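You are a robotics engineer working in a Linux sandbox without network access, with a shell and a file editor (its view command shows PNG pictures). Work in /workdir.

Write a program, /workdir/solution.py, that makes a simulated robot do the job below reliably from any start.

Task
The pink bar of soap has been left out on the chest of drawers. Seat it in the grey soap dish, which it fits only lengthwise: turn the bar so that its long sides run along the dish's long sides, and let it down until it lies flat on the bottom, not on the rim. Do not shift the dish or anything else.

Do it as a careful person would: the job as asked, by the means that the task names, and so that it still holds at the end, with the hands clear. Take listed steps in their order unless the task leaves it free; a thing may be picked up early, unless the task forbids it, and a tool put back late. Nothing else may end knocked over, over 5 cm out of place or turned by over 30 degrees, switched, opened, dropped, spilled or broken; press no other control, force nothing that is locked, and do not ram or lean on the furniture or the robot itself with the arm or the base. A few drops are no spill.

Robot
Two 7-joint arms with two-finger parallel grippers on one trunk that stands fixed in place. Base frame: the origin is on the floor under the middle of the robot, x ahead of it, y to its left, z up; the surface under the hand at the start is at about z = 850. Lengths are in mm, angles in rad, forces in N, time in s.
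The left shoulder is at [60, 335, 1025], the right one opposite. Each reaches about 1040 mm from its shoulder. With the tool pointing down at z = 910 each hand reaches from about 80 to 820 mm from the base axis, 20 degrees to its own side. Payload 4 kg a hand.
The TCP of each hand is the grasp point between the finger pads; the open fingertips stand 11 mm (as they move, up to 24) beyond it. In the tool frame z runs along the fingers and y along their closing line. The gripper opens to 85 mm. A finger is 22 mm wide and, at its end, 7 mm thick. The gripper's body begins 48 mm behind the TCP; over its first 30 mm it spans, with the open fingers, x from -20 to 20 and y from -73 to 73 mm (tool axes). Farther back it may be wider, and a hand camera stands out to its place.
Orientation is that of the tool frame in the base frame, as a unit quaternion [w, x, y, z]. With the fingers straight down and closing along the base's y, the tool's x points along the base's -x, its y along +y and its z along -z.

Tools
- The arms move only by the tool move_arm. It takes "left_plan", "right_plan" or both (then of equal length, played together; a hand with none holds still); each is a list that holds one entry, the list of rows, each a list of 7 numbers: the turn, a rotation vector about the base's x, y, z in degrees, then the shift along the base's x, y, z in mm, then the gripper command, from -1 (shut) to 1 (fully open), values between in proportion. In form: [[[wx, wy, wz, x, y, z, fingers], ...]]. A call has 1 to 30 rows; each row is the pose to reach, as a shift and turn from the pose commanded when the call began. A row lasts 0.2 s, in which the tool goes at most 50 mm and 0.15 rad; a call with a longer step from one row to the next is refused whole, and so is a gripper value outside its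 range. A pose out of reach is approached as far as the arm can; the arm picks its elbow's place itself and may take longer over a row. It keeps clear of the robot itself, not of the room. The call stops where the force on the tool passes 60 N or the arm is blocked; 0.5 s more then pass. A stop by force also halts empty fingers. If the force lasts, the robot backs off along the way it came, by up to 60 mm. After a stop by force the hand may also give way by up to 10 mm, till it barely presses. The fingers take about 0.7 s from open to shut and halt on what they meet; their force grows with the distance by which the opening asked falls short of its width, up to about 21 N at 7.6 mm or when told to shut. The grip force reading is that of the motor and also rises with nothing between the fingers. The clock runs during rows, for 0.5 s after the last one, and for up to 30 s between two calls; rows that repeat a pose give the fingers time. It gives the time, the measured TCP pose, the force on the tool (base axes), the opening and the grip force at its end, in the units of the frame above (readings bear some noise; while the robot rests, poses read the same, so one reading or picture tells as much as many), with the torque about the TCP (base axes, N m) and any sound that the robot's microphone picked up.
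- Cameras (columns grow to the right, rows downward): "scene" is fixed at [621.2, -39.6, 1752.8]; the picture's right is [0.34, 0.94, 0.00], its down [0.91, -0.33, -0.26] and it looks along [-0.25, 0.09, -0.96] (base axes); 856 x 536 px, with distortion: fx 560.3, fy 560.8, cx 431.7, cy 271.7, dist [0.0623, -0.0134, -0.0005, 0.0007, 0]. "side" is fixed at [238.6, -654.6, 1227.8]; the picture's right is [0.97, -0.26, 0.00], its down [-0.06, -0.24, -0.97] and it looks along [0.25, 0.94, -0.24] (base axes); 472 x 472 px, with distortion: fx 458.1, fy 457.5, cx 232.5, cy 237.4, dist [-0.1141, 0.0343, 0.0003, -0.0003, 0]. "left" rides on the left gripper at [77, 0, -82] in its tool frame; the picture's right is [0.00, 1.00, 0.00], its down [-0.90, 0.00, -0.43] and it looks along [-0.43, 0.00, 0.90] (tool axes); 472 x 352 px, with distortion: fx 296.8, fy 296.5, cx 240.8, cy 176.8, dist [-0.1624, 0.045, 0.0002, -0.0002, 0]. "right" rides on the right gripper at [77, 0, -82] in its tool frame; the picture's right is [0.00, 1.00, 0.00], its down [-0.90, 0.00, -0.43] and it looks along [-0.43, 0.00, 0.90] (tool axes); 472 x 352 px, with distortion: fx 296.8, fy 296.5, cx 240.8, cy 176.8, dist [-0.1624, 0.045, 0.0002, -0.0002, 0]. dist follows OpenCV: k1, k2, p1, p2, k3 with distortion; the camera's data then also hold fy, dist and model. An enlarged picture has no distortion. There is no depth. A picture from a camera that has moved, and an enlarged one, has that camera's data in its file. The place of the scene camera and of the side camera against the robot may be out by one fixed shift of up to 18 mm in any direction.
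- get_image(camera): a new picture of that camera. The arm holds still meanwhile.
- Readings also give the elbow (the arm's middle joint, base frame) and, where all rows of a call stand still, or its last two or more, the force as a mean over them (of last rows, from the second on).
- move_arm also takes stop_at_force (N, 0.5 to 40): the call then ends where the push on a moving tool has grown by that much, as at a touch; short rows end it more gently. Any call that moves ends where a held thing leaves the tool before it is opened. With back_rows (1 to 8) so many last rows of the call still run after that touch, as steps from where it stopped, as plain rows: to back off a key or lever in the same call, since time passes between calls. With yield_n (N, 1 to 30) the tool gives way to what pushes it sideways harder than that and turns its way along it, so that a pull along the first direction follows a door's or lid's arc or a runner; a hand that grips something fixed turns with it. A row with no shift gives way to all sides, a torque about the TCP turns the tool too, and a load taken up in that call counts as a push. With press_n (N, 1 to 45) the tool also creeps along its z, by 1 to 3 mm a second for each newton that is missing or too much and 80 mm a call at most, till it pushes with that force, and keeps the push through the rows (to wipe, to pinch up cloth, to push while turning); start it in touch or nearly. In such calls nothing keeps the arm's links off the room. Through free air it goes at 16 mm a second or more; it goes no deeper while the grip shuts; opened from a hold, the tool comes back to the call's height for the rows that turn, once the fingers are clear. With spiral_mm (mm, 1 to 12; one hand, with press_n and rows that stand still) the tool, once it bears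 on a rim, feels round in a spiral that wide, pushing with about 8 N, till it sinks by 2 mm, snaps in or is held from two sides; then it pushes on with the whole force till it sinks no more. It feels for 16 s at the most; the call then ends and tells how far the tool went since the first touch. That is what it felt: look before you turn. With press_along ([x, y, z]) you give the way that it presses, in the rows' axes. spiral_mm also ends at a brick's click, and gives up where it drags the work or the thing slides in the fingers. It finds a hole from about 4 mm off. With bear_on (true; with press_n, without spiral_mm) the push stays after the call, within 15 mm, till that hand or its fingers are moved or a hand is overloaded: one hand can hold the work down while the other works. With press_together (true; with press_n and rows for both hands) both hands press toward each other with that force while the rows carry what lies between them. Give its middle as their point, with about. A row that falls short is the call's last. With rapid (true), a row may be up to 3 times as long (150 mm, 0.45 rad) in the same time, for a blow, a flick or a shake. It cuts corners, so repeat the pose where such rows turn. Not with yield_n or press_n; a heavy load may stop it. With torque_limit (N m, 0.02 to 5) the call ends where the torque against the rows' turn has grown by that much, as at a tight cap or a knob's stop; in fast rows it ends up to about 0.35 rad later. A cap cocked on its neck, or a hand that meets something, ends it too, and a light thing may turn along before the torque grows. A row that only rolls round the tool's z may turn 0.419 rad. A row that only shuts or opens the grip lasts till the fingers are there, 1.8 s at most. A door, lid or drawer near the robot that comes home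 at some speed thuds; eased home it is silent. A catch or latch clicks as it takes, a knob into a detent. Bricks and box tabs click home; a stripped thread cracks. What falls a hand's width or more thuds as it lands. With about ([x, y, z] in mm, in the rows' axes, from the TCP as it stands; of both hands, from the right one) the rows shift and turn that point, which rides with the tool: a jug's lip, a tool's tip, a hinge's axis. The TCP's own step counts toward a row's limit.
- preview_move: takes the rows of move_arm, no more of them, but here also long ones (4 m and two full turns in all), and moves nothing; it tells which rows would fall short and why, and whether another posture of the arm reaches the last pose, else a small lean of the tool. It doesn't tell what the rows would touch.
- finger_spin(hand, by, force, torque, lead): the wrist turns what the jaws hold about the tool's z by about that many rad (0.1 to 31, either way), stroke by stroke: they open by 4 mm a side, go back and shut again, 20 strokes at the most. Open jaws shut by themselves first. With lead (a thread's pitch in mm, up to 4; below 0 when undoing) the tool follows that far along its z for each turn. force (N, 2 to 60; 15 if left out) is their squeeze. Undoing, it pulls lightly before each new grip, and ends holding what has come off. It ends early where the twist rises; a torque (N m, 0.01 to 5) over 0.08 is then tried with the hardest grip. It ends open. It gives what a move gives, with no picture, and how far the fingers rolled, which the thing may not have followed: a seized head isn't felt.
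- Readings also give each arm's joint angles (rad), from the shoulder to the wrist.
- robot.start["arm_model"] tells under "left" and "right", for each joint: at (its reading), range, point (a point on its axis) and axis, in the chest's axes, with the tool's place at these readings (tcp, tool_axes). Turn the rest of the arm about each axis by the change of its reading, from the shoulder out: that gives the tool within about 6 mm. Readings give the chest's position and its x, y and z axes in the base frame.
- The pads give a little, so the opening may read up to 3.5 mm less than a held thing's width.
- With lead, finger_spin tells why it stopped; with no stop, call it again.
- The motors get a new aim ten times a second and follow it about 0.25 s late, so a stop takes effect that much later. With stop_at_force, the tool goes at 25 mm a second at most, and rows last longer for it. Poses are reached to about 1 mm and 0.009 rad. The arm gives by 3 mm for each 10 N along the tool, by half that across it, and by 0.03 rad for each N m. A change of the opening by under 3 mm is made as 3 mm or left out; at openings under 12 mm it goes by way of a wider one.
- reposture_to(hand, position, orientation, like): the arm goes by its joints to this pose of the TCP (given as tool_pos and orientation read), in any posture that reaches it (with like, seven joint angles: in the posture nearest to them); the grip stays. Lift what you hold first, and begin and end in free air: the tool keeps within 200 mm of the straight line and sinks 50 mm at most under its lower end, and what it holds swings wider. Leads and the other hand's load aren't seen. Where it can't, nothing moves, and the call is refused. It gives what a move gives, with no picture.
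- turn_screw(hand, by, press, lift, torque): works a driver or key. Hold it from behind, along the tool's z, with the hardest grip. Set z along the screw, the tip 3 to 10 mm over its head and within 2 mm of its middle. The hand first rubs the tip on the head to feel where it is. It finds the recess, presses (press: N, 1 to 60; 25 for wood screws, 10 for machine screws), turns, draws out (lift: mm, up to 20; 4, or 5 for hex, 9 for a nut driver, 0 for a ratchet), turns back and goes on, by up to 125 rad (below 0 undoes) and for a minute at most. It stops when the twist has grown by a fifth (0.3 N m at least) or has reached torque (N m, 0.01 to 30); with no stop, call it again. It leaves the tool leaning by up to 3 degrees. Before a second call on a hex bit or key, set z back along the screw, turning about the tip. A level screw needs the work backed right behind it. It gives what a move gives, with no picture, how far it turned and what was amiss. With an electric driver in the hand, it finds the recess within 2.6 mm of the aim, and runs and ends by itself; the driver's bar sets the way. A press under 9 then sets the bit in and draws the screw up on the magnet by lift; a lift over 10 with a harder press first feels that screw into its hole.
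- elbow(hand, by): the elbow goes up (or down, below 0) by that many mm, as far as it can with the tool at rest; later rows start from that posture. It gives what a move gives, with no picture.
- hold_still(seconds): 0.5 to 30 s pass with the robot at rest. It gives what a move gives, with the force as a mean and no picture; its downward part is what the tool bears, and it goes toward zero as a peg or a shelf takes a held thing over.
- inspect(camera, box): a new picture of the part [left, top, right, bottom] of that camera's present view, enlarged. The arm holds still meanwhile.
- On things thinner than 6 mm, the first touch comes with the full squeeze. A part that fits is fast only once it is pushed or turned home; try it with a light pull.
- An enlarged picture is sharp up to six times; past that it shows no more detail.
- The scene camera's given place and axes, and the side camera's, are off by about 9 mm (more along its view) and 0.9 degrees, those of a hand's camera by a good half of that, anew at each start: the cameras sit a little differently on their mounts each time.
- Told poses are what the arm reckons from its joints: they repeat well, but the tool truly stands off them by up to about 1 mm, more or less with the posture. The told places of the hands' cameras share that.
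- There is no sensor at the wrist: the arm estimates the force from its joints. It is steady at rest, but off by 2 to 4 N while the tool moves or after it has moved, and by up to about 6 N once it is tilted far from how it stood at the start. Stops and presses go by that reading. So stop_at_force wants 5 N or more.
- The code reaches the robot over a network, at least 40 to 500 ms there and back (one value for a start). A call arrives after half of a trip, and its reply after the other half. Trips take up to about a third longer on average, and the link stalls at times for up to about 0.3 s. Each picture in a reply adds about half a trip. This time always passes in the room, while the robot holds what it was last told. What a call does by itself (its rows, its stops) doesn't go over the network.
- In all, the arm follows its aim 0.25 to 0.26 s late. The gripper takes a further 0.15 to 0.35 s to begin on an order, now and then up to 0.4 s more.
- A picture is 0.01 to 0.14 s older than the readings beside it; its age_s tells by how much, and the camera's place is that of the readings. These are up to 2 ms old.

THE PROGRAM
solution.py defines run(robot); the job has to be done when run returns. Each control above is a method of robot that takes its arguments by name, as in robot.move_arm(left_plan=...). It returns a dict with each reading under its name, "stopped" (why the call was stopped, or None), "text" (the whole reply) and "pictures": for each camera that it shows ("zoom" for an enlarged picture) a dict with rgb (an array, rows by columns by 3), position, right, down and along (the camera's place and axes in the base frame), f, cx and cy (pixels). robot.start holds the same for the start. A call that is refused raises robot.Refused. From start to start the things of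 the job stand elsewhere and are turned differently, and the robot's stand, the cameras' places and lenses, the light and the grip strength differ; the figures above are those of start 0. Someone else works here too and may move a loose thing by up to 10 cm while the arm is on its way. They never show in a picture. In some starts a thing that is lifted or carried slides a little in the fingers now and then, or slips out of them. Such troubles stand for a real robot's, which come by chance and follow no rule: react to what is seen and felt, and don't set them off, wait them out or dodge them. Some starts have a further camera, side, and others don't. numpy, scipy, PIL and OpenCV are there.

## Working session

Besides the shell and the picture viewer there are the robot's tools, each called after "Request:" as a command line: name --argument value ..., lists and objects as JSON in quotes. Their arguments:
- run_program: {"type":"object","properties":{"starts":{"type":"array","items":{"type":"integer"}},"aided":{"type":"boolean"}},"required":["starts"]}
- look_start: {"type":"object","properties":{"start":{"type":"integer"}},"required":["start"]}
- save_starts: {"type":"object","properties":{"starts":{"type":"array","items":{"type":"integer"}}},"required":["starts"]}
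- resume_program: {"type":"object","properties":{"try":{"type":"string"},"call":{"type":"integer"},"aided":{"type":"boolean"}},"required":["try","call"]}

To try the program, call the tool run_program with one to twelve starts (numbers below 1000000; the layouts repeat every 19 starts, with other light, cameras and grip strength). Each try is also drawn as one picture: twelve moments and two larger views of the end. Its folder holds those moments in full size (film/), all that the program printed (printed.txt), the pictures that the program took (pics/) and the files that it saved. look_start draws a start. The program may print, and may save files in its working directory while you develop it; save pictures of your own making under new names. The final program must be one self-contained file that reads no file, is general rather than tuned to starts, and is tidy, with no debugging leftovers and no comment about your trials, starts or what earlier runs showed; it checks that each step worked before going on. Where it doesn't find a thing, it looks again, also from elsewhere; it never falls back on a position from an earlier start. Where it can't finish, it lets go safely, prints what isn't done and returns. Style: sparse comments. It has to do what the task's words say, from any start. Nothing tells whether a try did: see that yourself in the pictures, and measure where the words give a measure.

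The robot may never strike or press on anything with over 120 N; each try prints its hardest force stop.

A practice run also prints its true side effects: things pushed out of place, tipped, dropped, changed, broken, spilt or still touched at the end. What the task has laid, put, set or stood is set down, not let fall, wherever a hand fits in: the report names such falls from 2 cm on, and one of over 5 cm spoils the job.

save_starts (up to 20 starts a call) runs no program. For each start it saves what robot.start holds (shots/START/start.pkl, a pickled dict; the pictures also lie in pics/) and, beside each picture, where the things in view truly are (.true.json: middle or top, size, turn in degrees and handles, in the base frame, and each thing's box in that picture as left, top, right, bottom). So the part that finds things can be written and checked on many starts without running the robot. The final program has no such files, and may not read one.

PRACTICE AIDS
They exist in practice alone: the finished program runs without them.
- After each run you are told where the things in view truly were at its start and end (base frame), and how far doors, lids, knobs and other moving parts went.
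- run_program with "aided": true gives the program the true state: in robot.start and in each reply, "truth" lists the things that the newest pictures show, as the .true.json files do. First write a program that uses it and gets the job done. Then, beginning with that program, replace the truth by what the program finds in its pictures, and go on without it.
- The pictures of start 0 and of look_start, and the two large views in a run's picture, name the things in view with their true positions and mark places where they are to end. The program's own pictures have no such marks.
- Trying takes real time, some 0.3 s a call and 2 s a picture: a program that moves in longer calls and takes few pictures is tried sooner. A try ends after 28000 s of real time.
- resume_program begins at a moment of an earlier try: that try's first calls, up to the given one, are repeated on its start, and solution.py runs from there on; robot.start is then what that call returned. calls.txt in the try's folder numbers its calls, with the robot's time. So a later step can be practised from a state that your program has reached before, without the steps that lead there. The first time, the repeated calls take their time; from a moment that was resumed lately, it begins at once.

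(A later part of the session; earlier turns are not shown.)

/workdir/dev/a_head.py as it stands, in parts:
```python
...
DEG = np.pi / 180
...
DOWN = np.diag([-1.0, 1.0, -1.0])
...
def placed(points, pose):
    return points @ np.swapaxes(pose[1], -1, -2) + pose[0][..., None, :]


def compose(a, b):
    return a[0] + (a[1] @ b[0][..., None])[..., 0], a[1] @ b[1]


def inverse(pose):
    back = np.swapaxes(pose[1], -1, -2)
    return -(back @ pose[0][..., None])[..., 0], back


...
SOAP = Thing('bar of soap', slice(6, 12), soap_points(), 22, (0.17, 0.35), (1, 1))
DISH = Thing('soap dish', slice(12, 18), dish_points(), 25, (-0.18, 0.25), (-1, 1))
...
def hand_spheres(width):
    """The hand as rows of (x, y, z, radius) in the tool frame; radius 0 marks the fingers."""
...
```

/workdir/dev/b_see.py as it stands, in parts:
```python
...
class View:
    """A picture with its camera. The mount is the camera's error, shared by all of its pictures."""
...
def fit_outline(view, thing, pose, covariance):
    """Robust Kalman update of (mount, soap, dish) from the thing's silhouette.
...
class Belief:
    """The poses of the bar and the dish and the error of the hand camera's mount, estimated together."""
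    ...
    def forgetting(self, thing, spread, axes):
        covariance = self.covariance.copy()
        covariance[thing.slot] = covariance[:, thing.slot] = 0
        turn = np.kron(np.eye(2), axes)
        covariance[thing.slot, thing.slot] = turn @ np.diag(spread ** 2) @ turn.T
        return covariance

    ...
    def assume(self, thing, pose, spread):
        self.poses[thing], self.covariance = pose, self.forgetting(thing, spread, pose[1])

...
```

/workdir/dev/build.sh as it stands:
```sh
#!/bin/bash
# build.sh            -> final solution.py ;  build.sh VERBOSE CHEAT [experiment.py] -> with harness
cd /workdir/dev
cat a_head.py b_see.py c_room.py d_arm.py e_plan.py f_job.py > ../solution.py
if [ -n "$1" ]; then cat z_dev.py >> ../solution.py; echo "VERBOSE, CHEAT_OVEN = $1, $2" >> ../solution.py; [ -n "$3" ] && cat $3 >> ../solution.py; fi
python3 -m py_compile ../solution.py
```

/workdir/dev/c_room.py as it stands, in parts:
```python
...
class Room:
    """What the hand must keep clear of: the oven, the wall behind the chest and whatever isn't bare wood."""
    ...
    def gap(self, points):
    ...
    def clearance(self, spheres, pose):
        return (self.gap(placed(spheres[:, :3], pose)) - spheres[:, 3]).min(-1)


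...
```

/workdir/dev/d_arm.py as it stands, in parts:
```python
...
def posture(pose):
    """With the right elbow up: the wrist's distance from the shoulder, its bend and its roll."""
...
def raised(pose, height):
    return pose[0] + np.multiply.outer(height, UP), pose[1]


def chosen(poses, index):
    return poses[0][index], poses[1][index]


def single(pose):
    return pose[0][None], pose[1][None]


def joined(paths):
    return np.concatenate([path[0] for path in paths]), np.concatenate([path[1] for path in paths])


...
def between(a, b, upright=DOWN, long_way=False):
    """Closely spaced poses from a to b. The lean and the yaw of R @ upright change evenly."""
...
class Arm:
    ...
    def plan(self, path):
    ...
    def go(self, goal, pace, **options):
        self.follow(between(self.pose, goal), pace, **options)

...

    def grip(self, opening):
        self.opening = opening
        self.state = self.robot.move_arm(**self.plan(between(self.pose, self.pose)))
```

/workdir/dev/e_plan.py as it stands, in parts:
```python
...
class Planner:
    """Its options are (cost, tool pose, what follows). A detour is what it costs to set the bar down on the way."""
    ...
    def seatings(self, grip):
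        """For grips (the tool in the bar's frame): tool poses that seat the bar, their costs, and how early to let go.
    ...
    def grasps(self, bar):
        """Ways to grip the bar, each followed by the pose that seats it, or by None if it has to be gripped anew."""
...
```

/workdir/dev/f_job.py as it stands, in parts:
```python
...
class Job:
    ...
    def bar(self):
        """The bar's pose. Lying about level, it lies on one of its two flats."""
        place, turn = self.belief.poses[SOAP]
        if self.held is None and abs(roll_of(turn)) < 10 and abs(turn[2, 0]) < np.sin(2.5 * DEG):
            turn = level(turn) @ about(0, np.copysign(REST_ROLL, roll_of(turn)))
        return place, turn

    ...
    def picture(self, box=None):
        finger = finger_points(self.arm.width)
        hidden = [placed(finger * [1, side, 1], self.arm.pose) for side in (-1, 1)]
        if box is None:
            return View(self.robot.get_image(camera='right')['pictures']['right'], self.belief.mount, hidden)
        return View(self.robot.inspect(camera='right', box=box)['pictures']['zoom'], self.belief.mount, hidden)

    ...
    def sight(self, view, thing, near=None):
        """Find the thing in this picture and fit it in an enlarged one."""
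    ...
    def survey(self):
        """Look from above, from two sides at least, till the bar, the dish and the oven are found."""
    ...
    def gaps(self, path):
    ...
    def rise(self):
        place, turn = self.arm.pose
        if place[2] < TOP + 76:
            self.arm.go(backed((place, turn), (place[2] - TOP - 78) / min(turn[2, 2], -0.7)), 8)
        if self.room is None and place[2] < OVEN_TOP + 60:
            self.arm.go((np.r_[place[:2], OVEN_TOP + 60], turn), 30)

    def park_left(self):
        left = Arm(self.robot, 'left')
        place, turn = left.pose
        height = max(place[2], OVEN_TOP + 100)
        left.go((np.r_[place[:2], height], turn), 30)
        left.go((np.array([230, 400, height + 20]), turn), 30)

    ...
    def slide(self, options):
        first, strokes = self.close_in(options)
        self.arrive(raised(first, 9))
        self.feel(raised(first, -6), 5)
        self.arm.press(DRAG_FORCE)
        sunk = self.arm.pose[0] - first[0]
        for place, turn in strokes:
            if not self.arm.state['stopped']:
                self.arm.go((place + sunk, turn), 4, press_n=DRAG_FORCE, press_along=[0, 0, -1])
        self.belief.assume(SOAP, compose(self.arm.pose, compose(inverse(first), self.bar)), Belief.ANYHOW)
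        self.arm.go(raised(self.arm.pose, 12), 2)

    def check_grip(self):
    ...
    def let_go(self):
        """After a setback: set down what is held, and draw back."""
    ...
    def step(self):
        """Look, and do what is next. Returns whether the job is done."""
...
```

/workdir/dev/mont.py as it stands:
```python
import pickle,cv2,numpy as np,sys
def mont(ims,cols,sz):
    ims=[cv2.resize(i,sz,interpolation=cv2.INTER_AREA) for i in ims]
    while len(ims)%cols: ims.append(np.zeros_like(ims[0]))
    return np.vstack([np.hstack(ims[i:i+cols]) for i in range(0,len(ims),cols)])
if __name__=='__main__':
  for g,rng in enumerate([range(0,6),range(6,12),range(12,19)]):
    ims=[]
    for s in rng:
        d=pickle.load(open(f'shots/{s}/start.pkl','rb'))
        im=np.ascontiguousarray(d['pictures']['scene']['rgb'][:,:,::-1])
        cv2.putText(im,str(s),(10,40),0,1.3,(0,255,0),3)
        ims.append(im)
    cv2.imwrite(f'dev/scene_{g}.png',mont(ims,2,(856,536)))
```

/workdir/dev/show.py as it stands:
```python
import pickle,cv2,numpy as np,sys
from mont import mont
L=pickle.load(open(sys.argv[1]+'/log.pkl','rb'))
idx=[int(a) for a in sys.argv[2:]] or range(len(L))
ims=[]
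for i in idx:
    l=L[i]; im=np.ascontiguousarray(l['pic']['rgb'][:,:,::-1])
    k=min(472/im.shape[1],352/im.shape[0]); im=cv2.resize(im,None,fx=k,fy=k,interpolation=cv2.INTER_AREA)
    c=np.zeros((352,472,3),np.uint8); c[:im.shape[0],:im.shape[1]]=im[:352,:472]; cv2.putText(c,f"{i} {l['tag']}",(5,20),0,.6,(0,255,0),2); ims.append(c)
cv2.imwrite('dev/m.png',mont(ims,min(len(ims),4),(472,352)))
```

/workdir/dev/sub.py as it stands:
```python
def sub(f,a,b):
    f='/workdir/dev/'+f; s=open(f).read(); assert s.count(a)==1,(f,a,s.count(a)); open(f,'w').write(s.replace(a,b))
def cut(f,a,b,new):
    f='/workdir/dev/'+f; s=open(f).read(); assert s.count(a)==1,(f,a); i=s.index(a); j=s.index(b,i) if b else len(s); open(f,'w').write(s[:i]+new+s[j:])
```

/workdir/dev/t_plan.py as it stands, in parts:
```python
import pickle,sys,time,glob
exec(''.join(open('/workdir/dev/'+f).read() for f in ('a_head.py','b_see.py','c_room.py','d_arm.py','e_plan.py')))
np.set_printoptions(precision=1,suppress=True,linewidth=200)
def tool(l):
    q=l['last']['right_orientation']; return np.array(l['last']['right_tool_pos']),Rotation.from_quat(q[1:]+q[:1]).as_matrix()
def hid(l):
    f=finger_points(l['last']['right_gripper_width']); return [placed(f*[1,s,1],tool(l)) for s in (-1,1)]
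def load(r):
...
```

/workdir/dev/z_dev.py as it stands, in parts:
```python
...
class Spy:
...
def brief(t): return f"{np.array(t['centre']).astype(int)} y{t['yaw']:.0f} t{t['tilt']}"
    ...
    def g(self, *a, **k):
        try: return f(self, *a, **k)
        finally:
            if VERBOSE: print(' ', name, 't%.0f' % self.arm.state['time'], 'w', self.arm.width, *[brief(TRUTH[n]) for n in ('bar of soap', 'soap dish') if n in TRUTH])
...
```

```bash
cd /workdir; grep "soap err\|^  [a-z]" runs/023_start62/full.txt | cut -c1-120; python3 - <<'E'
import re,glob
for f in sorted(glob.glob('/workdir/runs/0[12]*/full.txt')):
    rs=[]
    for l in open(f):
        if l.startswith('  oven'): break
        m=re.search(r'soap err.*roll (\S+) pitch',l)
        if m: rs.append(m.group(1))
    if rs: print(f.split('/')[3], *rs, end=' | ')
E
```

```text
    rightz7 soap err [ 0.  -0.9 -0. ] -0.9 roll -5.1 pitch -0.3 /0 z 865
    rightz12 soap err [-0.3 -0.6  0.2] -0.5 roll -5.7 pitch 0.2 /0 z 865
  oven 124.4 126.0
    rightz18 soap err [ 0.2 -1.2  0.4] -0.3 roll -6.3 pitch 0.2 /0 z 865
    right21 soap err [ 0.3 -1.1  0.6] -0.4 roll -6.5 pitch 0.4 /0 z 865
  pick t30 w 55.2 [657  63 901] y-36 t0 [798 -62 862] y101 t0
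    right26 soap err [-0.2 -0.4 -0.7] -0.7 roll 1.2 pitch -1.3 /9 z 903
  seat t42 w 59.1 [803 -61 874] y-79 t0 [797 -62 862] y101 t0
    rightz33 soap err [-0.6 -1.6  1.4] -0.4 roll -4.2 pitch 0.3 /0 z 874
    rightz40 soap err [-0.6 -1.4  1.4] -0.5 roll -4.8 pitch 0.2 /0 z 874
    rightz45 soap err [-0.6 -2.   1.4] -0.5 roll -4.8 pitch 0.2 /0 z 874
    rightz51 soap err [ 0.7 -1.6  1.5] -0.4 roll -4.9 pitch 0.2 /0 z 874
    right54 soap err [ 0.5 -1.2  2.2] -0.4 roll -5.1 pitch 0.2 /0 z 874
  slide t74 w 71.5 [796 -62 874] y-79 t4 [797 -62 862] y101 t0
    rightz62 soap err [ 0.5 -0.9  0.9] -0.1 roll 0.9 pitch -0.3 /11 z 874
    rightz69 soap err [-0.5 -0.6  1.3] -0.1 roll 5.7 pitch 0.1 /11 z 874
    rightz74 soap err [-0.5 -1.3  1.2] -0.1 roll 5.6 pitch 0.1 /11 z 874
    rightz80 soap err [ 0.3 -1.   1.3] -0.0 roll 5.3 pitch 0.1 /11 z 874
    right83 soap err [ 0.4 -0.7  1.8] -0.0 roll 4.9 pitch 0.1 /11 z 874
  slide t104 w 71.3 [796 -62 874] y-80 t2 [797 -62 862] y101 t0
    rightz91 soap err [ 0.2 -1.5  1.2] 0.2 roll 4.9 pitch -0.1 /11 z 874
    rightz98 soap err [-0.6 -1.2  0.9] 0.2 roll 5.6 pitch 0.1 /11 z 874
    rightz103 soap err [-0.5 -1.8  0.9] 0.2 roll 5.6 pitch 0.1 /11 z 874
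    rightz109 soap err [ 0.  -1.4  1.2] 0.3 roll 5.3 pitch 0.0 /11 z 874
    right112 soap err [ 0.4 -1.4  1.3] 0.3 roll 5.1 pitch 0.0 /11 z 874
  slide t134 w 70.8 [795 -64 874] y-79 t0 [797 -62 862] y101 t0
    rightz120 soap err [-0.5 -1.4  1.4] -0.5 roll -7.1 pitch 0.4 /0 z 874
    rightz127 soap err [-1.1 -1.8  1.1] -0.7 roll -5.5 pitch 0.1 /0 z 874
    rightz132 soap err [-1.3 -1.9  1.1] -0.6 roll -5.4 pitch 0.1 /0 z 874
012_start0 -4.8 -4.5 -5.5 -5.7 2.7 5.3 4.9 5.3 5.7 -4.5 -6.1 -6.2 -6.0 | 012_start1 -3.5 -3.7 -4.5 -5.0 -5.2 -4.4 -4.6 -4.4 | 012_start2 -0.3 -3.8 -4.8 -4.7 -5.5 -5.2 -5.3 -5.6 -5.5 | 012_start3 -3.1 -3.8 -4.2 -5.0 -4.9 -5.3 -5.1 -5.1 -2.4 -2.0 -2.2 -1.7 -5.0 -5.7 -5.5 -6.0 -5.9 | 012_start5 -3.7 -4.7 -5.3 -5.4 -5.4 -5.4 -5.5 -5.4 -5.5 -5.4 -5.4 -5.4 -5.4 -5.4 -5.4 -5.3 -5.4 -5.4 -5.4 -5.4 -5.4 | 012_start7 -5.5 -6.1 -6.1 -6.1 -6.1 1.4 4.2 4.8 5.2 5.6 -6.4 -5.3 -4.6 -4.7 | 013_start24 -3.9 -4.5 -5.3 -5.6 3.9 -4.7 -5.0 -5.1 | 013_start26 -5.4 -5.8 -5.9 -5.8 4.0 4.9 5.3 6.0 5.8 -5.4 -5.0 -4.7 -4.7 | 013_start4 -5.7 -5.5 -4.1 -5.1 -5.1 -6.1 -5.0 -4.2 -4.2 | 013_start6 -4.1 -4.4 -2.6 -2.0 -1.7 -6.1 -5.2 -6.3 -6.1 | 013_start8 -8.6 -8.0 -8.2 -8.3 -8.3 -7.3 -6.7 -6.7 -6.4 -5.9 -6.0 -5.0 -5.4 -5.5 | 013_start9 -4.3 -4.1 -4.4 -4.7 -5.2 -3.3 -3.7 | 014_start10 -1.0 -1.1 | 014_start11 -4.4 -4.8 | 014_start12 -3.5 -1.6 | 014_start13 -4.1 -3.9 | 014_start14 -3.0 -7.9 | 014_start15 -2.3 -3.5 | 014_start16 -4.7 -5.1 | 014_start17 -6.6 -6.6 | 014_start18 -4.8 -5.4 | 015_start29 -5.5 -4.7 | 015_start30 -5.0 -4.4 | 015_start31 -4.3 -5.6 | 015_start32 -6.7 -6.3 | 015_start34 -3.5 -4.1 | 015_start35 -5.0 -4.4 | 015_start36 -7.2 -5.7 | 015_start37 -3.8 -3.9 | 016_start40 -1.4 -3.9 | 016_start42 -3.9 -4.0 | 016_start47 -5.4 -5.3 | 018_start38 -6.5 -6.0 | 019_start38 -5.9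 -6.2 | 019_start47 -5.3 -5.0 | 020_start38 -7.1 -6.7 | 022_start42 -3.5 -3.7 | 022_start43 -6.0 -6.1 -6.2 -6.4 | 022_start47 -5.7 -5.3 | 022_start57 -5.2 -5.7 | 023_start42 -3.9 -4.0 | 023_start47 -5.7 -5.3 | 023_start49 -5.0 -5.4 | 023_start62 -5.1 -5.7 | 
```

```bash
cd /workdir/dev; python3 - <<'E'
from sub import *
sub('d_arm.py', '''    def grip(self, opening):''', '''    def ease_off(self):
        """End a press so slowly that what was pressed does not rock."""
        heights = np.linspace(0, 7, 30)
        self.state = self.robot.move_arm(**self.plan(joined([single(raised(self.pose, h)) for h in heights])))

    def grip(self, opening):''')
sub('f_job.py', "        self.arm.go(raised(self.arm.pose, 12), 2)\n", "        self.arm.ease_off()\n        self.arm.go(raised(self.arm.pose, 8), 3)\n")
E
cat > x_settle.py <<'E'
def EXPERIMENT(robot):
    job = Job(robot); job.park_left(); job.step(); job.survey()
    planner = Planner(job.room, job.dish)
    for k in range(5):
        t0 = dict(TRUTH['bar of soap'])
        try:
            job.slide(planner.settles)
            job.rise(); job.arm.robot.hold_still(seconds=2); job.sight(job.picture(), SOAP, job.bar[0])
        except Setback as e:
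            print('setback', e); job.let_go(); job.survey()
        print('TRIAL', brief(t0), '->', brief(TRUTH['bar of soap']), 'dish', brief(TRUTH['soap dish']))
for _n in ('slide',): setattr(Job, _n, getattr(Job, _n).__closure__[0].cell_contents)
E
./build.sh 2 0 x_settle.py; cd ..; python3 dev/t_plan.py runs/015_start29
```

```text
runs/015_start29 back 778.0 grasps 52 direct 52 ease 3.3 seat min 0.0 1.5s best direct True rests 152 [423.1 155.9 865. ] 130 ease 2.2 0.8s
```

Request:
run_program --starts '[62,47,48]' --aided true

```text
start 62: the program ran to its end; ended at 176 s after 137 calls; force stops 0; side effects: none; picture: runs/024_start62/film.png
truly, at the start (base frame, mm): bar of soap middle [657.0, 64.0, 865.0], turned -36.0 degrees; soap dish middle [798.0, -62.0, 862.0], turned 101.0 degrees; mini oven temperature dial middle [583.0, 159.0, 1042.0], turned to -0.0 degrees (shut 0.0, open 270.0); mini oven timer dial middle [583.0, 159.0, 944.0], turned to 0.0 degrees (shut 0.0, open 270.0); mini oven door middle [597.0, 379.0, 993.0], turned to -0.0 degrees (shut 0.0, open 88.0); polymer clay heart middle [613.0, -65.0, 857.0], turned -100.0 degrees; polymer clay bear middle [615.0, -135.0, 857.0], turned -100.0 degrees; small baking tin middle [614.0, -100.0, 857.0], turned 90.0 degrees
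truly, at the end (base frame, mm): bar of soap middle [790.0, -64.0, 874.0], turned -79.0 degrees; soap dish middle [796.0, -62.0, 862.0], turned 101.0 degrees; dial middle [814.0, -230.0, 898.0], turned to 0.0 degrees (shut 0.0, open 355.0); kitchen timer middle [814.0, -230.0, 867.0], turned -90.0 degrees; polymer clay heart middle [613.0, -65.0, 857.0], turned -100.0 degrees; small baking tin middle [614.0, -100.0, 857.0], turned 90.0 degrees; polymer clay bear middle [615.0, -135.0, 857.0], turned -100.0 degrees; mini oven cord middle [993.0, 23.0, 890.0]; mini oven plug middle [1038.0, -50.0, 1050.0], turned -90.0 degrees; top chest drawer middle [710.0, 150.0, 721.0], slid to 0.0 (shut 0.0, open 393.0); mini oven timer dial middle [583.0, 159.0, 944.0], turned to 0.0 degrees (shut 0.0, open 270.0); mini oven temperature dial middle [583.0, 159.0, 1042.0], turned to -0.0 degrees (shut 0.0, open 270.0); mini oven door middle [597.0, 379.0, 993.0], turned to -0.0 degrees (shut 0.0, open 88.0); second chest drawer middle [709.0, 150.0, 545.0], slid to 0.0 (shut 0.0, open 393.0)
truly, parts that move: mini oven temperature dial turns from 0 (shut) to 270 (open) degrees: -0 at the start, -0 to -0 on the way, -0 at the end; mini oven timer dial turns from 0 (shut) to 270 (open) degrees: 0 at the start, 0 to 0 on the way, 0 at the end; mini oven door turns from 0 (shut) to 88 (open) degrees: -0 at the start, -0 to -0 on the way, -0 at the end; dial turns from 0 (shut) to 355 (open) degrees: 0 at the start, 0 to 0 on the way, 0 at the end; top chest drawer slides from 0 (shut) to 393 (open) mm: 0 at the start, 0 to 0 on the way, 0 at the end; second chest drawer slides from 0 (shut) to 393 (open) mm: 0 at the start, 0 to 0 on the way, 0 at the end
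  oven 125.3 126.0
  pick t32 w 55.2 [657  64 902] y-36 t0 [798 -62 862] y101 t0
  seat t44 w 59.1 [804 -61 874] y-80 t0 [797 -62 862] y101 t0
TRIAL [804 -61 874] y-80 t0 -> [795 -64 874] y-79 t11 dish [797 -62 862] y101 t0
TRIAL [795 -64 874] y-79 t11 -> [796 -62 874] y-79 t0 dish [797 -62 862] y101 t0
TRIAL [796 -62 874] y-79 t0 -> [794 -64 874] y-79 t0 dish [797 -62 862] y101 t0
TRIAL [794 -64 874] y-79 t0 -> [792 -61 874] y-79 t0 dish [797 -61 862] y101 t0
TRIAL [792 -61 874] y-79 t0 -> [790 -64 874] y-79 t0 dish [796 -62 862] y101 t0
cpu 11

start 47: the program ran to its end; ended at 195 s after 137 calls; force stops 0; side effects: none; picture: runs/024_start47/film.png
truly, at the start (base frame, mm): bar of soap middle [667.0, 71.0, 865.0], turned -17.0 degrees; soap dish middle [652.0, -50.0, 862.0], turned 90.0 degrees; mini oven temperature dial middle [383.0, 209.0, 1042.0], turned to -0.0 degrees (shut 0.0, open 270.0); mini oven timer dial middle [383.0, 209.0, 944.0], turned to 0.0 degrees (shut 0.0, open 270.0); mini oven door middle [397.0, 429.0, 993.0], turned to -0.0 degrees (shut 0.0, open 88.0); polymer clay bear middle [523.0, -85.0, 857.0], turned -100.0 degrees; small baking tin middle [522.0, -50.0, 857.0], turned 90.0 degrees; polymer clay heart middle [521.0, -15.0, 857.0], turned -100.0 degrees; dial middle [722.0, -180.0, 898.0], turned to 0.0 degrees (shut 0.0, open 355.0); kitchen timer middle [722.0, -180.0, 867.0], turned -90.0 degrees; top chest drawer middle [510.0, 200.0, 721.0], slid to 0.0 (shut 0.0, open 393.0); mini oven plug middle [838.0, 0.0, 1050.0], turned -90.0 degrees
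truly, at the end (base frame, mm): bar of soap middle [654.0, -50.0, 874.0], turned -90.0 degrees; soap dish middle [652.0, -50.0, 862.0], turned 90.0 degrees; dial middle [722.0, -180.0, 898.0], turned to 0.0 degrees (shut 0.0, open 355.0); kitchen timer middle [722.0, -180.0, 867.0], turned -90.0 degrees; small baking tin middle [522.0, -50.0, 857.0], turned 90.0 degrees; polymer clay heart middle [521.0, -15.0, 857.0], turned -100.0 degrees; polymer clay bear middle [523.0, -85.0, 857.0], turned -100.0 degrees; mini oven cord middle [793.0, 73.0, 890.0]; mini oven plug middle [838.0, 0.0, 1050.0], turned -90.0 degrees; mini oven door middle [397.0, 429.0, 993.0], turned to -0.0 degrees (shut 0.0, open 88.0); mini oven temperature dial middle [383.0, 209.0, 1042.0], turned to -0.0 degrees (shut 0.0, open 270.0); top chest drawer middle [510.0, 200.0, 721.0], slid to 0.0 (shut 0.0, open 393.0); mini oven timer dial middle [383.0, 209.0, 944.0], turned to 0.0 degrees (shut 0.0, open 270.0)
truly, parts that move: mini oven temperature dial turns from 0 (shut) to 270 (open) degrees: -0 at the start, -0 to -0 on the way, -0 at the end; mini oven timer dial turns from 0 (shut) to 270 (open) degrees: 0 at the start, 0 to 0 on the way, 0 at the end; mini oven door turns from 0 (shut) to 88 (open) degrees: -0 at the start, -0 to -0 on the way, -0 at the end; dial turns from 0 (shut) to 355 (open) degrees: 0 at the start, 0 to 0 on the way, 0 at the end; top chest drawer slides from 0 (shut) to 393 (open) mm: 0 at the start, 0 to 0 on the way, 0 at the end; second chest drawer slides from 0 (shut) to 393 (open) mm: 0 at the start, 0 to 0 on the way, 0 at the end
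  oven 177.4 176.0
  pick t31 w 54.7 [667  69 901] y-18 t0 [652 -50 862] y90 t0
  seat t46 w 59.0 [653 -50 874] y-90 t11 [652 -50 862] y90 t0
TRIAL [653 -50 874] y-90 t11 -> [652 -50 874] y-90 t0 dish [652 -50 862] y90 t0
TRIAL [652 -50 874] y-90 t0 -> [654 -51 874] y-90 t0 dish [652 -50 862] y90 t0
TRIAL [654 -51 874] y-90 t0 -> [654 -50 874] y-90 t0 dish [652 -50 862] y90 t0
TRIAL [654 -50 874] y-90 t0 -> [653 -51 874] y-89 t0 dish [652 -50 862] y90 t0
TRIAL [653 -51 874] y-89 t0 -> [654 -50 874] y-90 t0 dish [652 -50 862] y90 t0
cpu 11

start 48: the program ran to its end; ended at 58 s after 30 calls; force stops 0; side effects: timer was pushed out of place; soap soap bar1 is still touched; picture: runs/024_start48/film.png
truly, at the start (base frame, mm): bar of soap middle [424.0, 156.0, 865.0], turned 100.0 degrees; soap dish middle [578.0, -8.0, 862.0], turned 142.0 degrees; mini oven temperature dial middle [333.0, 258.0, 1042.0], turned to -0.0 degrees (shut 0.0, open 270.0); mini oven timer dial middle [333.0, 258.0, 944.0], turned to 0.0 degrees (shut 0.0, open 270.0); polymer clay bear middle [371.0, -35.0, 857.0], turned -100.0 degrees; small baking tin middle [370.0, 0.0, 857.0], turned 90.0 degrees; polymer clay heart middle [369.0, 35.0, 857.0], turned -100.0 degrees; dial middle [570.0, -130.0, 898.0], turned to 0.0 degrees (shut 0.0, open 355.0); kitchen timer middle [570.0, -130.0, 867.0], turned -90.0 degrees; mini oven door middle [347.0, 479.0, 993.0], turned to -0.0 degrees (shut 0.0, open 88.0); mini oven plug middle [788.0, 50.0, 1050.0], turned -90.0 degrees
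truly, at the end (base frame, mm): bar of soap middle [577.0, -11.0, 899.0], turned -39.0 degrees; soap dish middle [578.0, -8.0, 862.0], turned 142.0 degrees; dial middle [649.0, -163.0, 898.0], turned to 0.6 degrees (shut 0.0, open 355.0); kitchen timer middle [649.0, -163.0, 867.0], turned -59.0 degrees; polymer clay bear middle [371.0, -35.0, 857.0], turned -100.0 degrees; small baking tin middle [370.0, 0.0, 857.0], turned 90.0 degrees; polymer clay heart middle [369.0, 35.0, 857.0], turned -100.0 degrees; mini oven cord middle [743.0, 122.0, 890.0]; mini oven temperature dial middle [333.0, 258.0, 1042.0], turned to -0.0 degrees (shut 0.0, open 270.0); mini oven plug middle [788.0, 50.0, 1050.0], turned -90.0 degrees; mini oven door middle [347.0, 479.0, 993.0], turned to -0.0 degrees (shut 0.0, open 88.0); mini oven timer dial middle [333.0, 258.0, 944.0], turned to 0.0 degrees (shut 0.0, open 270.0); top chest drawer middle [460.0, 250.0, 721.0], slid to 0.0 (shut 0.0, open 393.0)
truly, parts that move: mini oven temperature dial turns from 0 (shut) to 270 (open) degrees: -0 at the start, -0 to -0 on the way, -0 at the end; mini oven timer dial turns from 0 (shut) to 270 (open) degrees: 0 at the start, 0 to 0 on the way, 0 at the end; dial turns from 0 (shut) to 355 (open) degrees: 0 at the start, 0 to 0.6 on the way, 0.6 at the end; mini oven door turns from 0 (shut) to 88 (open) degrees: -0 at the start, -0 to -0 on the way, -0 at the end; top chest drawer slides from 0 (shut) to 393 (open) mm: 0 at the start, 0 to 0 on the way, 0 at the end; second chest drawer slides from 0 (shut) to 393 (open) mm: 0 at the start, 0 to 0 on the way, 0 at the end
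  oven 224.3 225.0
  pick t31 w 53.1 [423 156 900] y100 t4 [578  -8 862] y142 t0
  seat t57 w 53.1 [576 -11 900] y-39 t4 [578  -8 862] y142 t0
Traceback (most recent call last):
  File "solution.py", line 1016, in step
    self.seat(goal)
    ~~~~~~~~~^^^^^^
  File "solution.py", line 1091, in g
    try: return f(self, *a, **k)
                ~^^^^^^^^^^^^^^^
  File "solution.py", line 952, in seat
    self.look_at_load()
    ~~~~~~~~~~~~~~~~~^^
  File "solution.py", line 820, in look_at_load
    raise Setback('the bar is not seen between the fingers')
<run_path>.Setback: the bar is not seen between the fingers
cpu 5
```

View /workdir/runs/024_start48/film.png

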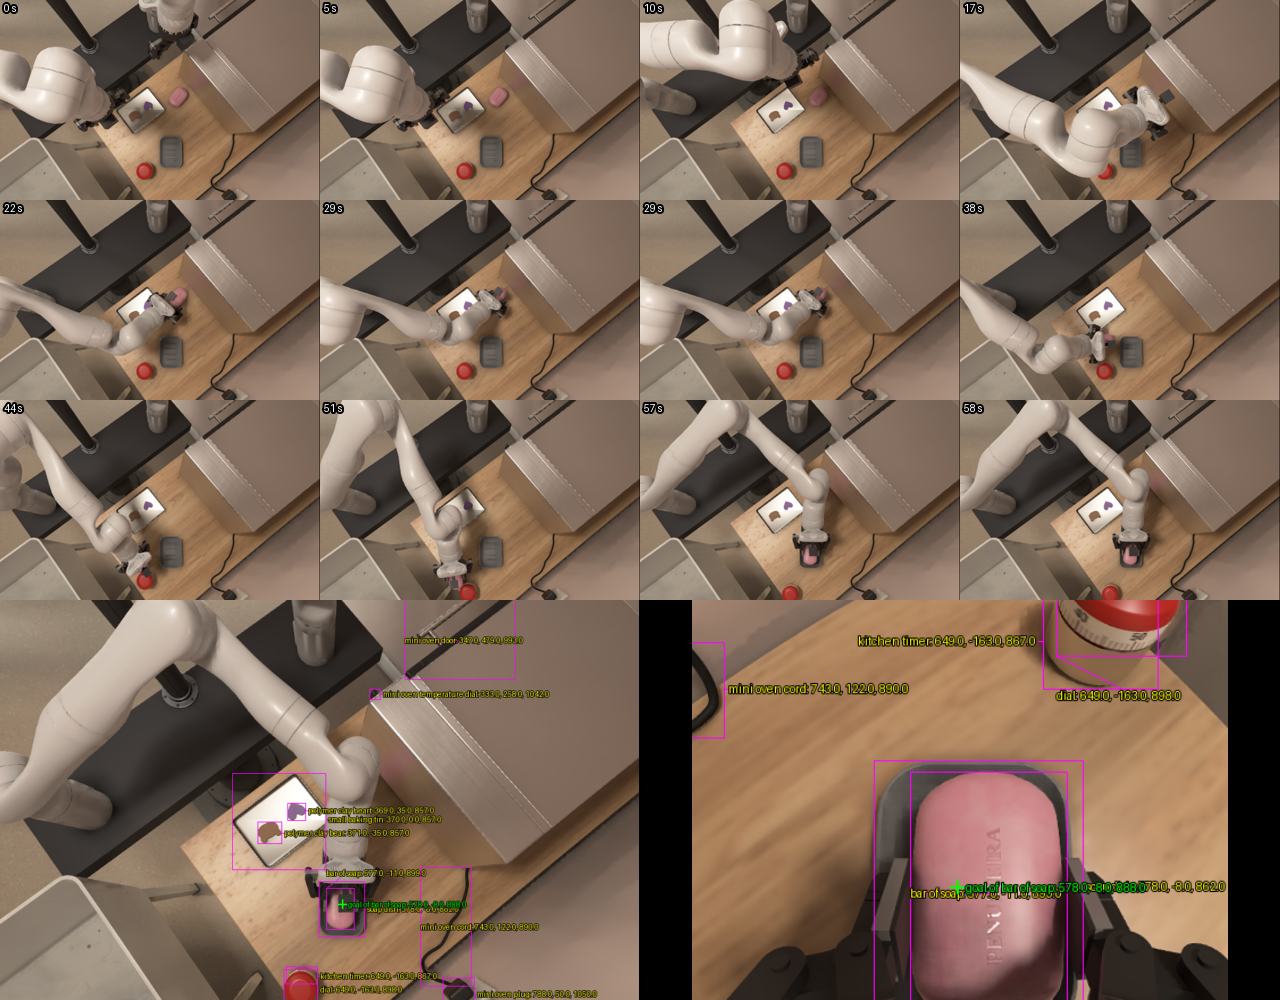

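```bash
cd /workdir; cut -c1-220 runs/024_start48/full.txt | head -50; python3 dev/show.py runs/024_start48
```

```text
      mv 1 0.9 [368.2, -77.7, 1160.6] [-0.4, -0.2, -0.1] 85.2  q7 2.46/2.45
      mv 2 3.4 [368.2, -77.6, 1160.6] [-0.9, 0.2, 0.6] 85.2  q7 2.46/2.45
      mv 3 4.4 [368.4, -77.6, 1165.1] [-0.1, 0.5, 1.0] 85.2  q7 2.46/2.45
      mv 6 7.6 [360.8, 95.6, 1189.4] [0.8, -1.0, -0.1] 85.2  q7 2.02/2.03
    rightz8 soap err [7.9 8.5 0. ] 0.5 roll -4.9 pitch -0.0 /0 z 865
    rightz9 dish err [7.4 9.  0. ] -0.1 roll -0.0 pitch -0.1 /0 z 862
      mv 11 13.0 [506.9, 111.9, 1165.0] [0.6, 0.1, -0.6] 85.2  q7 0.98/0.92
    rightz13 soap err [-0.5 -0.4  0. ] 0.3 roll -3.5 pitch -0.0 /0 z 865
    rightz14 dish err [-0.3 -1.  -0. ] -0.3 roll 0.3 pitch 0.0 /0 z 862
  oven 224.3 225.0
      mv 16 19.6 [429.2, 112.6, 916.0] [-0.5, -1.2, 0.3] 85.2  q7 1.89/1.93
      mv 17 21.0 [429.2, 112.6, 916.2] [-0.4, -1.2, -0.1] 70.5  q7 1.89/1.93
    rightz19 soap err [-0.1 -0.9  0.3] 0.4 roll -4.1 pitch -0.1 /0 z 865
      mv 20 23.6 [428.9, 125.8, 901.0] [-1.6, -0.7, 0.9] 70.5  q7 1.88/1.93
      mv 21 26.1 [424.0, 148.8, 873.0] [-1.2, 0.7, 1.3] 70.5  q7 1.92/1.99
    right22 soap err [ 0.2 -0.8  0.4] 0.3 roll -4.1 pitch -0.1 /0 z 865
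      mv 23 28.6 [424.5, 148.4, 873.5] [-1.1, 0.6, 1.4] 53.7  q7 1.92/1.99
    # held true [-1.2 -0.5 12.9] est [-0.1  0.  10.6] [423 156 900] y100 t4 dish [578  -8 862] y142 t0
      mv 24 30.8 [424.6, 148.8, 910.7] [-1.0, 0.0, 0.0] 53.1  q7 1.83/1.86
  pick t31 w 53.1 [423 156 900] y100 t4 [578  -8 862] y142 t0
    # held true [-0.8 -0.3 13.4] est [-0.1  0.  10.6] [475 -70 899] y57 t24 dish [578  -8 862] y142 t0
      mv 26 38.1 [474.2, -73.6, 911.9] [-1.1, 0.7, -0.5] 53.1  q7 0.99/0.80
    # held true [-1.7 -0.1 13.8] est [-0.1  0.  10.6] [ 528 -129  897] y1 t21 dish [578  -8 862] y142 t0
      mv 27 44.5 [525.1, -127.6, 910.5] [-0.7, 1.6, -0.7] 53.1  q7 -0.10/-0.77
    # held true [-1.5 -0.5 13.1] est [-0.1  0.  10.6] [ 566 -169  900] y-30 t5 dish [578  -8 862] y142 t0
      mv 28 50.8 [560.8, -165.5, 911.6] [-2.1, 1.5, -2.8] 53.1  q7 -0.67/-1.75
    # held true [-1.7 -0.3 13.9] est [-0.1  0.  10.6] [577 -11 899] y-39 t4 dish [578  -8 862] y142 t0
      mv 29 57.2 [571.0, -6.3, 910.7] [-1.7, -0.6, -0.1] 53.1  q7 -1.11/-1.92
    right30 soap no fit
  seat t57 w 53.1 [576 -11 900] y-39 t4 [578  -8 862] y142 t0
Traceback (most recent call last):
  File "solution.py", line 1016, in step
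    self.seat(goal)
    ~~~~~~~~~^^^^^^
  File "solution.py", line 1091, in g
    try: return f(self, *a, **k)
                ~^^^^^^^^^^^^^^^
  File "solution.py", line 952, in seat
    self.look_at_load()
    ~~~~~~~~~~~~~~~~~^^
  File "solution.py", line 820, in look_at_load
    raise Setback('the bar is not seen between the fingers')
<run_path>.Setback: the bar is not seen between the fingers
cpu 5
```

View /workdir/dev/m.png

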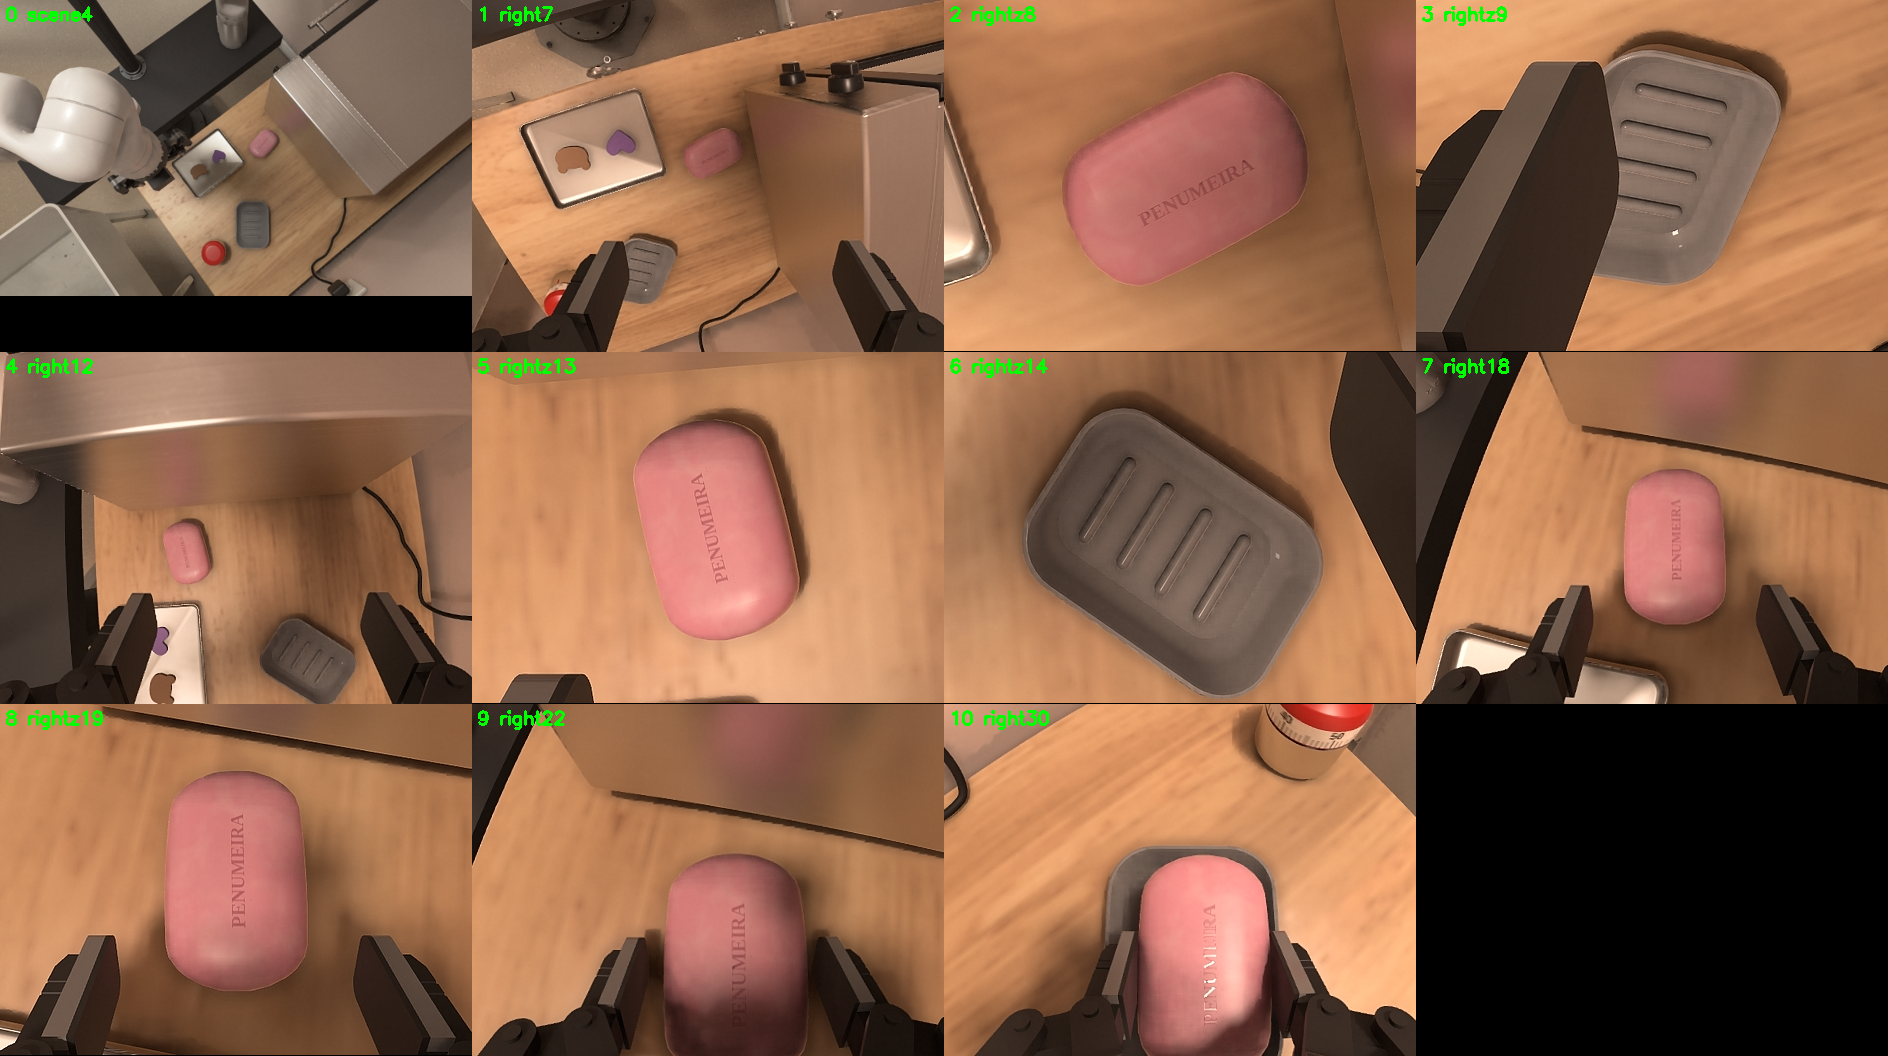

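```bash
cd /workdir/dev; cat t_map.py; cat t_hand.py; cat > t_x.py <<'E'
from t_plan import *
exec(open('/workdir/dev/f_job.py').read())
views,least,y0,bar,dish,L=load('../runs/024_start48')
l=L[10]; held=l['held']; P=tool(l); view=View(l['pic'],l['mount'].copy(),hid(l))
B=Belief(); B.covariance[:6,:6]*=0.05; exp=compose(P,held); B.assume(SOAP,exp,B.GRIPPED)
for sp in (B.GRIPPED,B.SLIPPED):
    ch,cov,vis,fit=fit_outline(view,SOAP,exp,B.forgetting(SOAP,sp,exp[1])); print(vis,fit,ch[6:9],ch[9:12]/DEG, exp[0]+ch[6:9])
room=Room(views,y0,dish)
start=raised(tool(L[9]),37.5); goal=P
job=Job.__new__(Job); job.room=room; job.held=held; job.belief=B; B.poses[DISH]=dish
job.arm=type('A',(),dict(width=53.1))
print(job.gaps(joined([single(start),single(goal)])))
for lift,shift,up in itertools.product((0,),(0,25,60,110,170),(0,1)):
    first,last=((p[0]+[0,-shift,lift],p[1]) for p in (start,goal))
    path=joined([between(start,first),between(first,last,(held[1],DOWN)[up]),between(last,goal)])
    print(lift,shift,up,job.gaps(path).min().round(1), room.clearance(hand_spheres(53),path).min().round(1))
pl=Planner(room,dish,14)
for c,p,s in sorted(pl.grasps(bar),key=lambda w:w[0])[:8]: print(round(c,1),p[1][:,2].round(2)*10,p[1][:,0]*10,s and s[1][:,2]*10)
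poses,costs,early=pl.seatings(inverse(held)); 
for i in (0,60): print(costs[i],poses[1][i][:,2]*10,posture(chosen(poses,i)))
E
python3 t_x.py
```

```text
import sys; sys.path.insert(0,'dev')
from t_plan import *
from mont import mont
ims=[]
for r in sys.argv[1:]:
    views,least,y0,bar,dish,L=load(r); room=Room(views,y0,dish)
    T={t['name']:t for l in L[:8] for t in l['truth'] or []}; x0=T['mini oven temperature dial']['centre'][0]+15
    acc=np.zeros(GRID.shape[:2]+(3,)); n=np.zeros(GRID.shape[:2])
    for v in views:
        im,seen=v.plan_view(np.exp(v.logs)-12,TOP); acc+=im*seen[...,None]; n+=seen
    im=np.ascontiguousarray((acc/np.maximum(n,1)[...,None])[...,::-1].astype(np.uint8))
    edge=(room.low>0)^(cv2.erode((room.low>0).astype(np.uint8),np.ones((3,3)))>0); im[edge]=(0,255,0)
    im[room.tall<=0]=(0,0,255)
    im[int(min(room.back-150,848)/2)]=(255,0,0); im[min(int((x0+435-150)/2)-1,424),::4]=(0,255,255)
    im=im[40:,50:450]; cv2.putText(im,r[5:],(5,20),0,.6,(255,255,255),2); ims.append(im); print(r,x0+435,room.back)
cv2.imwrite('dev/m.png',mont(ims,min(len(ims),4 if len(ims)>6 else 3),(400,385)))
import sys; sys.path.insert(0,'dev')
from t_plan import *
from mont import mont
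ims=[]
for r in sys.argv[1:]:
    L=pickle.load(open(r+'/log.pkl','rb'))
    l=[l for l in L if l['held'] is not None and l['tag'].startswith('right')][0]
    v=View(l['pic'],l['mount'],hid(l)); exp=compose(tool(l),l['held']); B=Belief(); B.covariance[:6,:6]=np.diag(np.r_[.3,.3,.5,[.1*DEG]*3]**2)
    t=[t for t in l['truth'] if t['name']=='bar of soap'][0]
    out=[]
    for sp in (B.GRIPPED,B.SLIPPED):
        ch,cov,vis,fit=fit_outline(v,SOAP,exp,B.forgetting(SOAP,sp,exp[1])); out.append(f"{ch[6:9]@exp[1]} {ch[9:12]@exp[1]/DEG} vis {vis:.2f} fit {fit:.2f}")
    print(r[5:],(exp[0]-t['centre'])@exp[1],*out,sep=' | ')
    im=cv2.resize(np.ascontiguousarray(l['pic']['rgb'][:,:,::-1]),None,fx=2,fy=2,interpolation=cv2.INTER_CUBIC)
    pts,nor=outline(v,SOAP,exp); uv=v.project(placed(pts,exp)); f,st=edges(v,SOAP,uv,nor,2*v.scale(exp[0])); vis=v.shows(uv)
    for a,b,s,w in zip(uv,f,st,vis):
        if w:
            cv2.circle(im,tuple((2*a+.5).round().astype(int)),1,(0,255,0),-1)
            if s: cv2.circle(im,tuple((2*b+.5).round().astype(int)),1,(255,0,0),-1)
    ims.append(im[160:,270:690])
cv2.imwrite('dev/m.png',mont(ims,4,(420,544)))
0.4 0.25555555555555554 [ 0.2  0.6 -0.5] [0.  0.3 0.2] [576.3 -10.  902.1]
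0.43333333333333335 0.3888888888888889 [ 1.4 -1.6 -6.1] [ 3.   3.7 -0.4] [577.6 -12.3 896.5]
[18.9  6.1]
0 0 0 6.1 6.1
0 0 1 -0.9 1.9
0 25 0 6.1 6.1
0 25 1 -2.1 1.9
0 60 0 6.1 6.1
0 60 1 -2.6 1.9
0 110 0 6.1 6.1
0 110 1 -2.5 1.9
0 170 0 6.1 6.1
0 170 1 1.9 1.9
10.5 [-1.2  6.3 -7.7] [-1.3  7.5  6.4] [ 4.9 -4.1 -7.7]
10.9 [-0.8  4.  -9.1] [ 1.6 -9.  -4.1] [ 3.1 -2.7 -9.1]
11.4 [-0.2  4.1 -9.1] [ 1.9 -8.9 -4.1] [ 2.9 -2.9 -9.1]
11.7 [-0.7  6.4 -7.6] [-1.8  7.5  6.4] [ 4.8 -4.3 -7.6]
12.0 [-0.8  4.  -9.1] [ 1.6 -9.  -4.1] [ 3.1 -2.7 -9.1]
12.1 [-1.2  6.3 -7.7] [-1.3  7.5  6.4] [ 4.9 -4.1 -7.7]
12.4 [-0.7  6.4 -7.6] [-1.8  7.5  6.4] [ 4.8 -4.3 -7.6]
13.0 [-1.4  3.9 -9.1] [ 1.3 -9.  -4.1] [ 3.5 -2.2 -9.1]
inf [-4.9  4.1 -7.7] (array(710.6), np.float64(1.8134044564073908), np.float64(2.1744017897825723))
7.054469033197568 [ 4.9 -4.1 -7.7] (array(591.8), np.float64(1.1615141728050495), np.float64(-1.948766634142759))
```

```bash
cd /workdir/dev; cat >> t_x.py <<'E'
print('--')
for lift,shift,up in itertools.product((0,10),(0,60,170),(0,1)):
    first,last=((p[0]+[0,-shift,lift],p[1]) for p in (start,goal))
    path=joined([between(start,first),between(first,last,(held[1],DOWN)[up]),between(last,goal)])
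    sp=hand_spheres(53); g=room.gap(placed(sp[:,:3],path))-sp[:,3]; i,k=np.unravel_index(g.argmin(),g.shape)
    st,be,ro=posture(path)
    print(lift,shift,up,job.gaps(path).min().round(1), g.min().round(1), i, len(g), sp[k], placed(sp[:,:3],path)[i,k], 'bend %.2f'%be.min(), 'droll %.2f'%abs(np.diff(ro)).max(), st.max().round())
print(room.back)
E
python3 t_x.py | sed -n '/^--/,$p'; cd ..; python3 dev/t_map.py runs/024_start48 runs/023_start49 runs/023_start42 runs/023_start62 runs/022_start57 runs/023_start47
```

```text
--
0 0 0 6.1 6.1 261 262 [ 82.   0. -92.  23.] [ 575.9   -6.  1033.8] bend 0.04 droll 6.12 594.0
0 0 1 -0.9 1.9 322 376 [ 82.   0. -92.  23.] [ 580.1   20.8 1030.2] bend 0.71 droll 0.01 594.0
0 60 0 6.1 6.1 291 322 [ 82.   0. -92.  23.] [ 575.9  -64.1 1033.8] bend 0.10 droll 6.21 594.0
0 60 1 -2.6 1.9 352 436 [ 82.   0. -92.  23.] [ 580.1  -39.2 1030.2] bend 0.69 droll 0.01 594.0
0 170 0 6.1 6.1 346 432 [ 82.   0. -92.  23.] [ 575.9 -174.  1033.8] bend 0.17 droll 6.24 594.0
0 170 1 1.9 1.9 407 546 [ 82.   0. -92.  23.] [ 580.1 -149.2 1030.2] bend 0.65 droll 0.01 594.0
10 0 0 6.1 6.1 266 272 [ 82.   0. -92.  23.] [ 575.9   -6.  1042.2] bend 0.01 droll 5.71 596.0
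10 0 1 1.9 1.9 327 386 [ 82.   0. -92.  23.] [ 580.1   20.8 1040.2] bend 0.73 droll 0.01 596.0
10 60 0 6.1 6.1 291 322 [ 82.   0. -92.  23.] [ 575.9  -64.1 1043.5] bend 0.07 droll 6.18 594.0
10 60 1 1.9 1.9 352 436 [ 82.   0. -92.  23.] [ 580.1  -39.2 1040.2] bend 0.72 droll 0.01 594.0
10 170 0 6.1 6.1 346 432 [ 82.   0. -92.  23.] [ 575.9 -174.  1043.7] bend 0.13 droll 6.23 594.0
10 170 1 1.9 1.9 407 546 [ 82.   0. -92.  23.] [ 580.1 -149.2 1040.2] bend 0.68 droll 0.01 594.0
640.0
runs/024_start48 783.0 640.0
runs/023_start49 783.0 782.0
runs/023_start42 833.0 832.0
runs/023_start62 1033.0 1058.0
runs/022_start57 833.0 832.0
runs/023_start47 833.0 830.0
```

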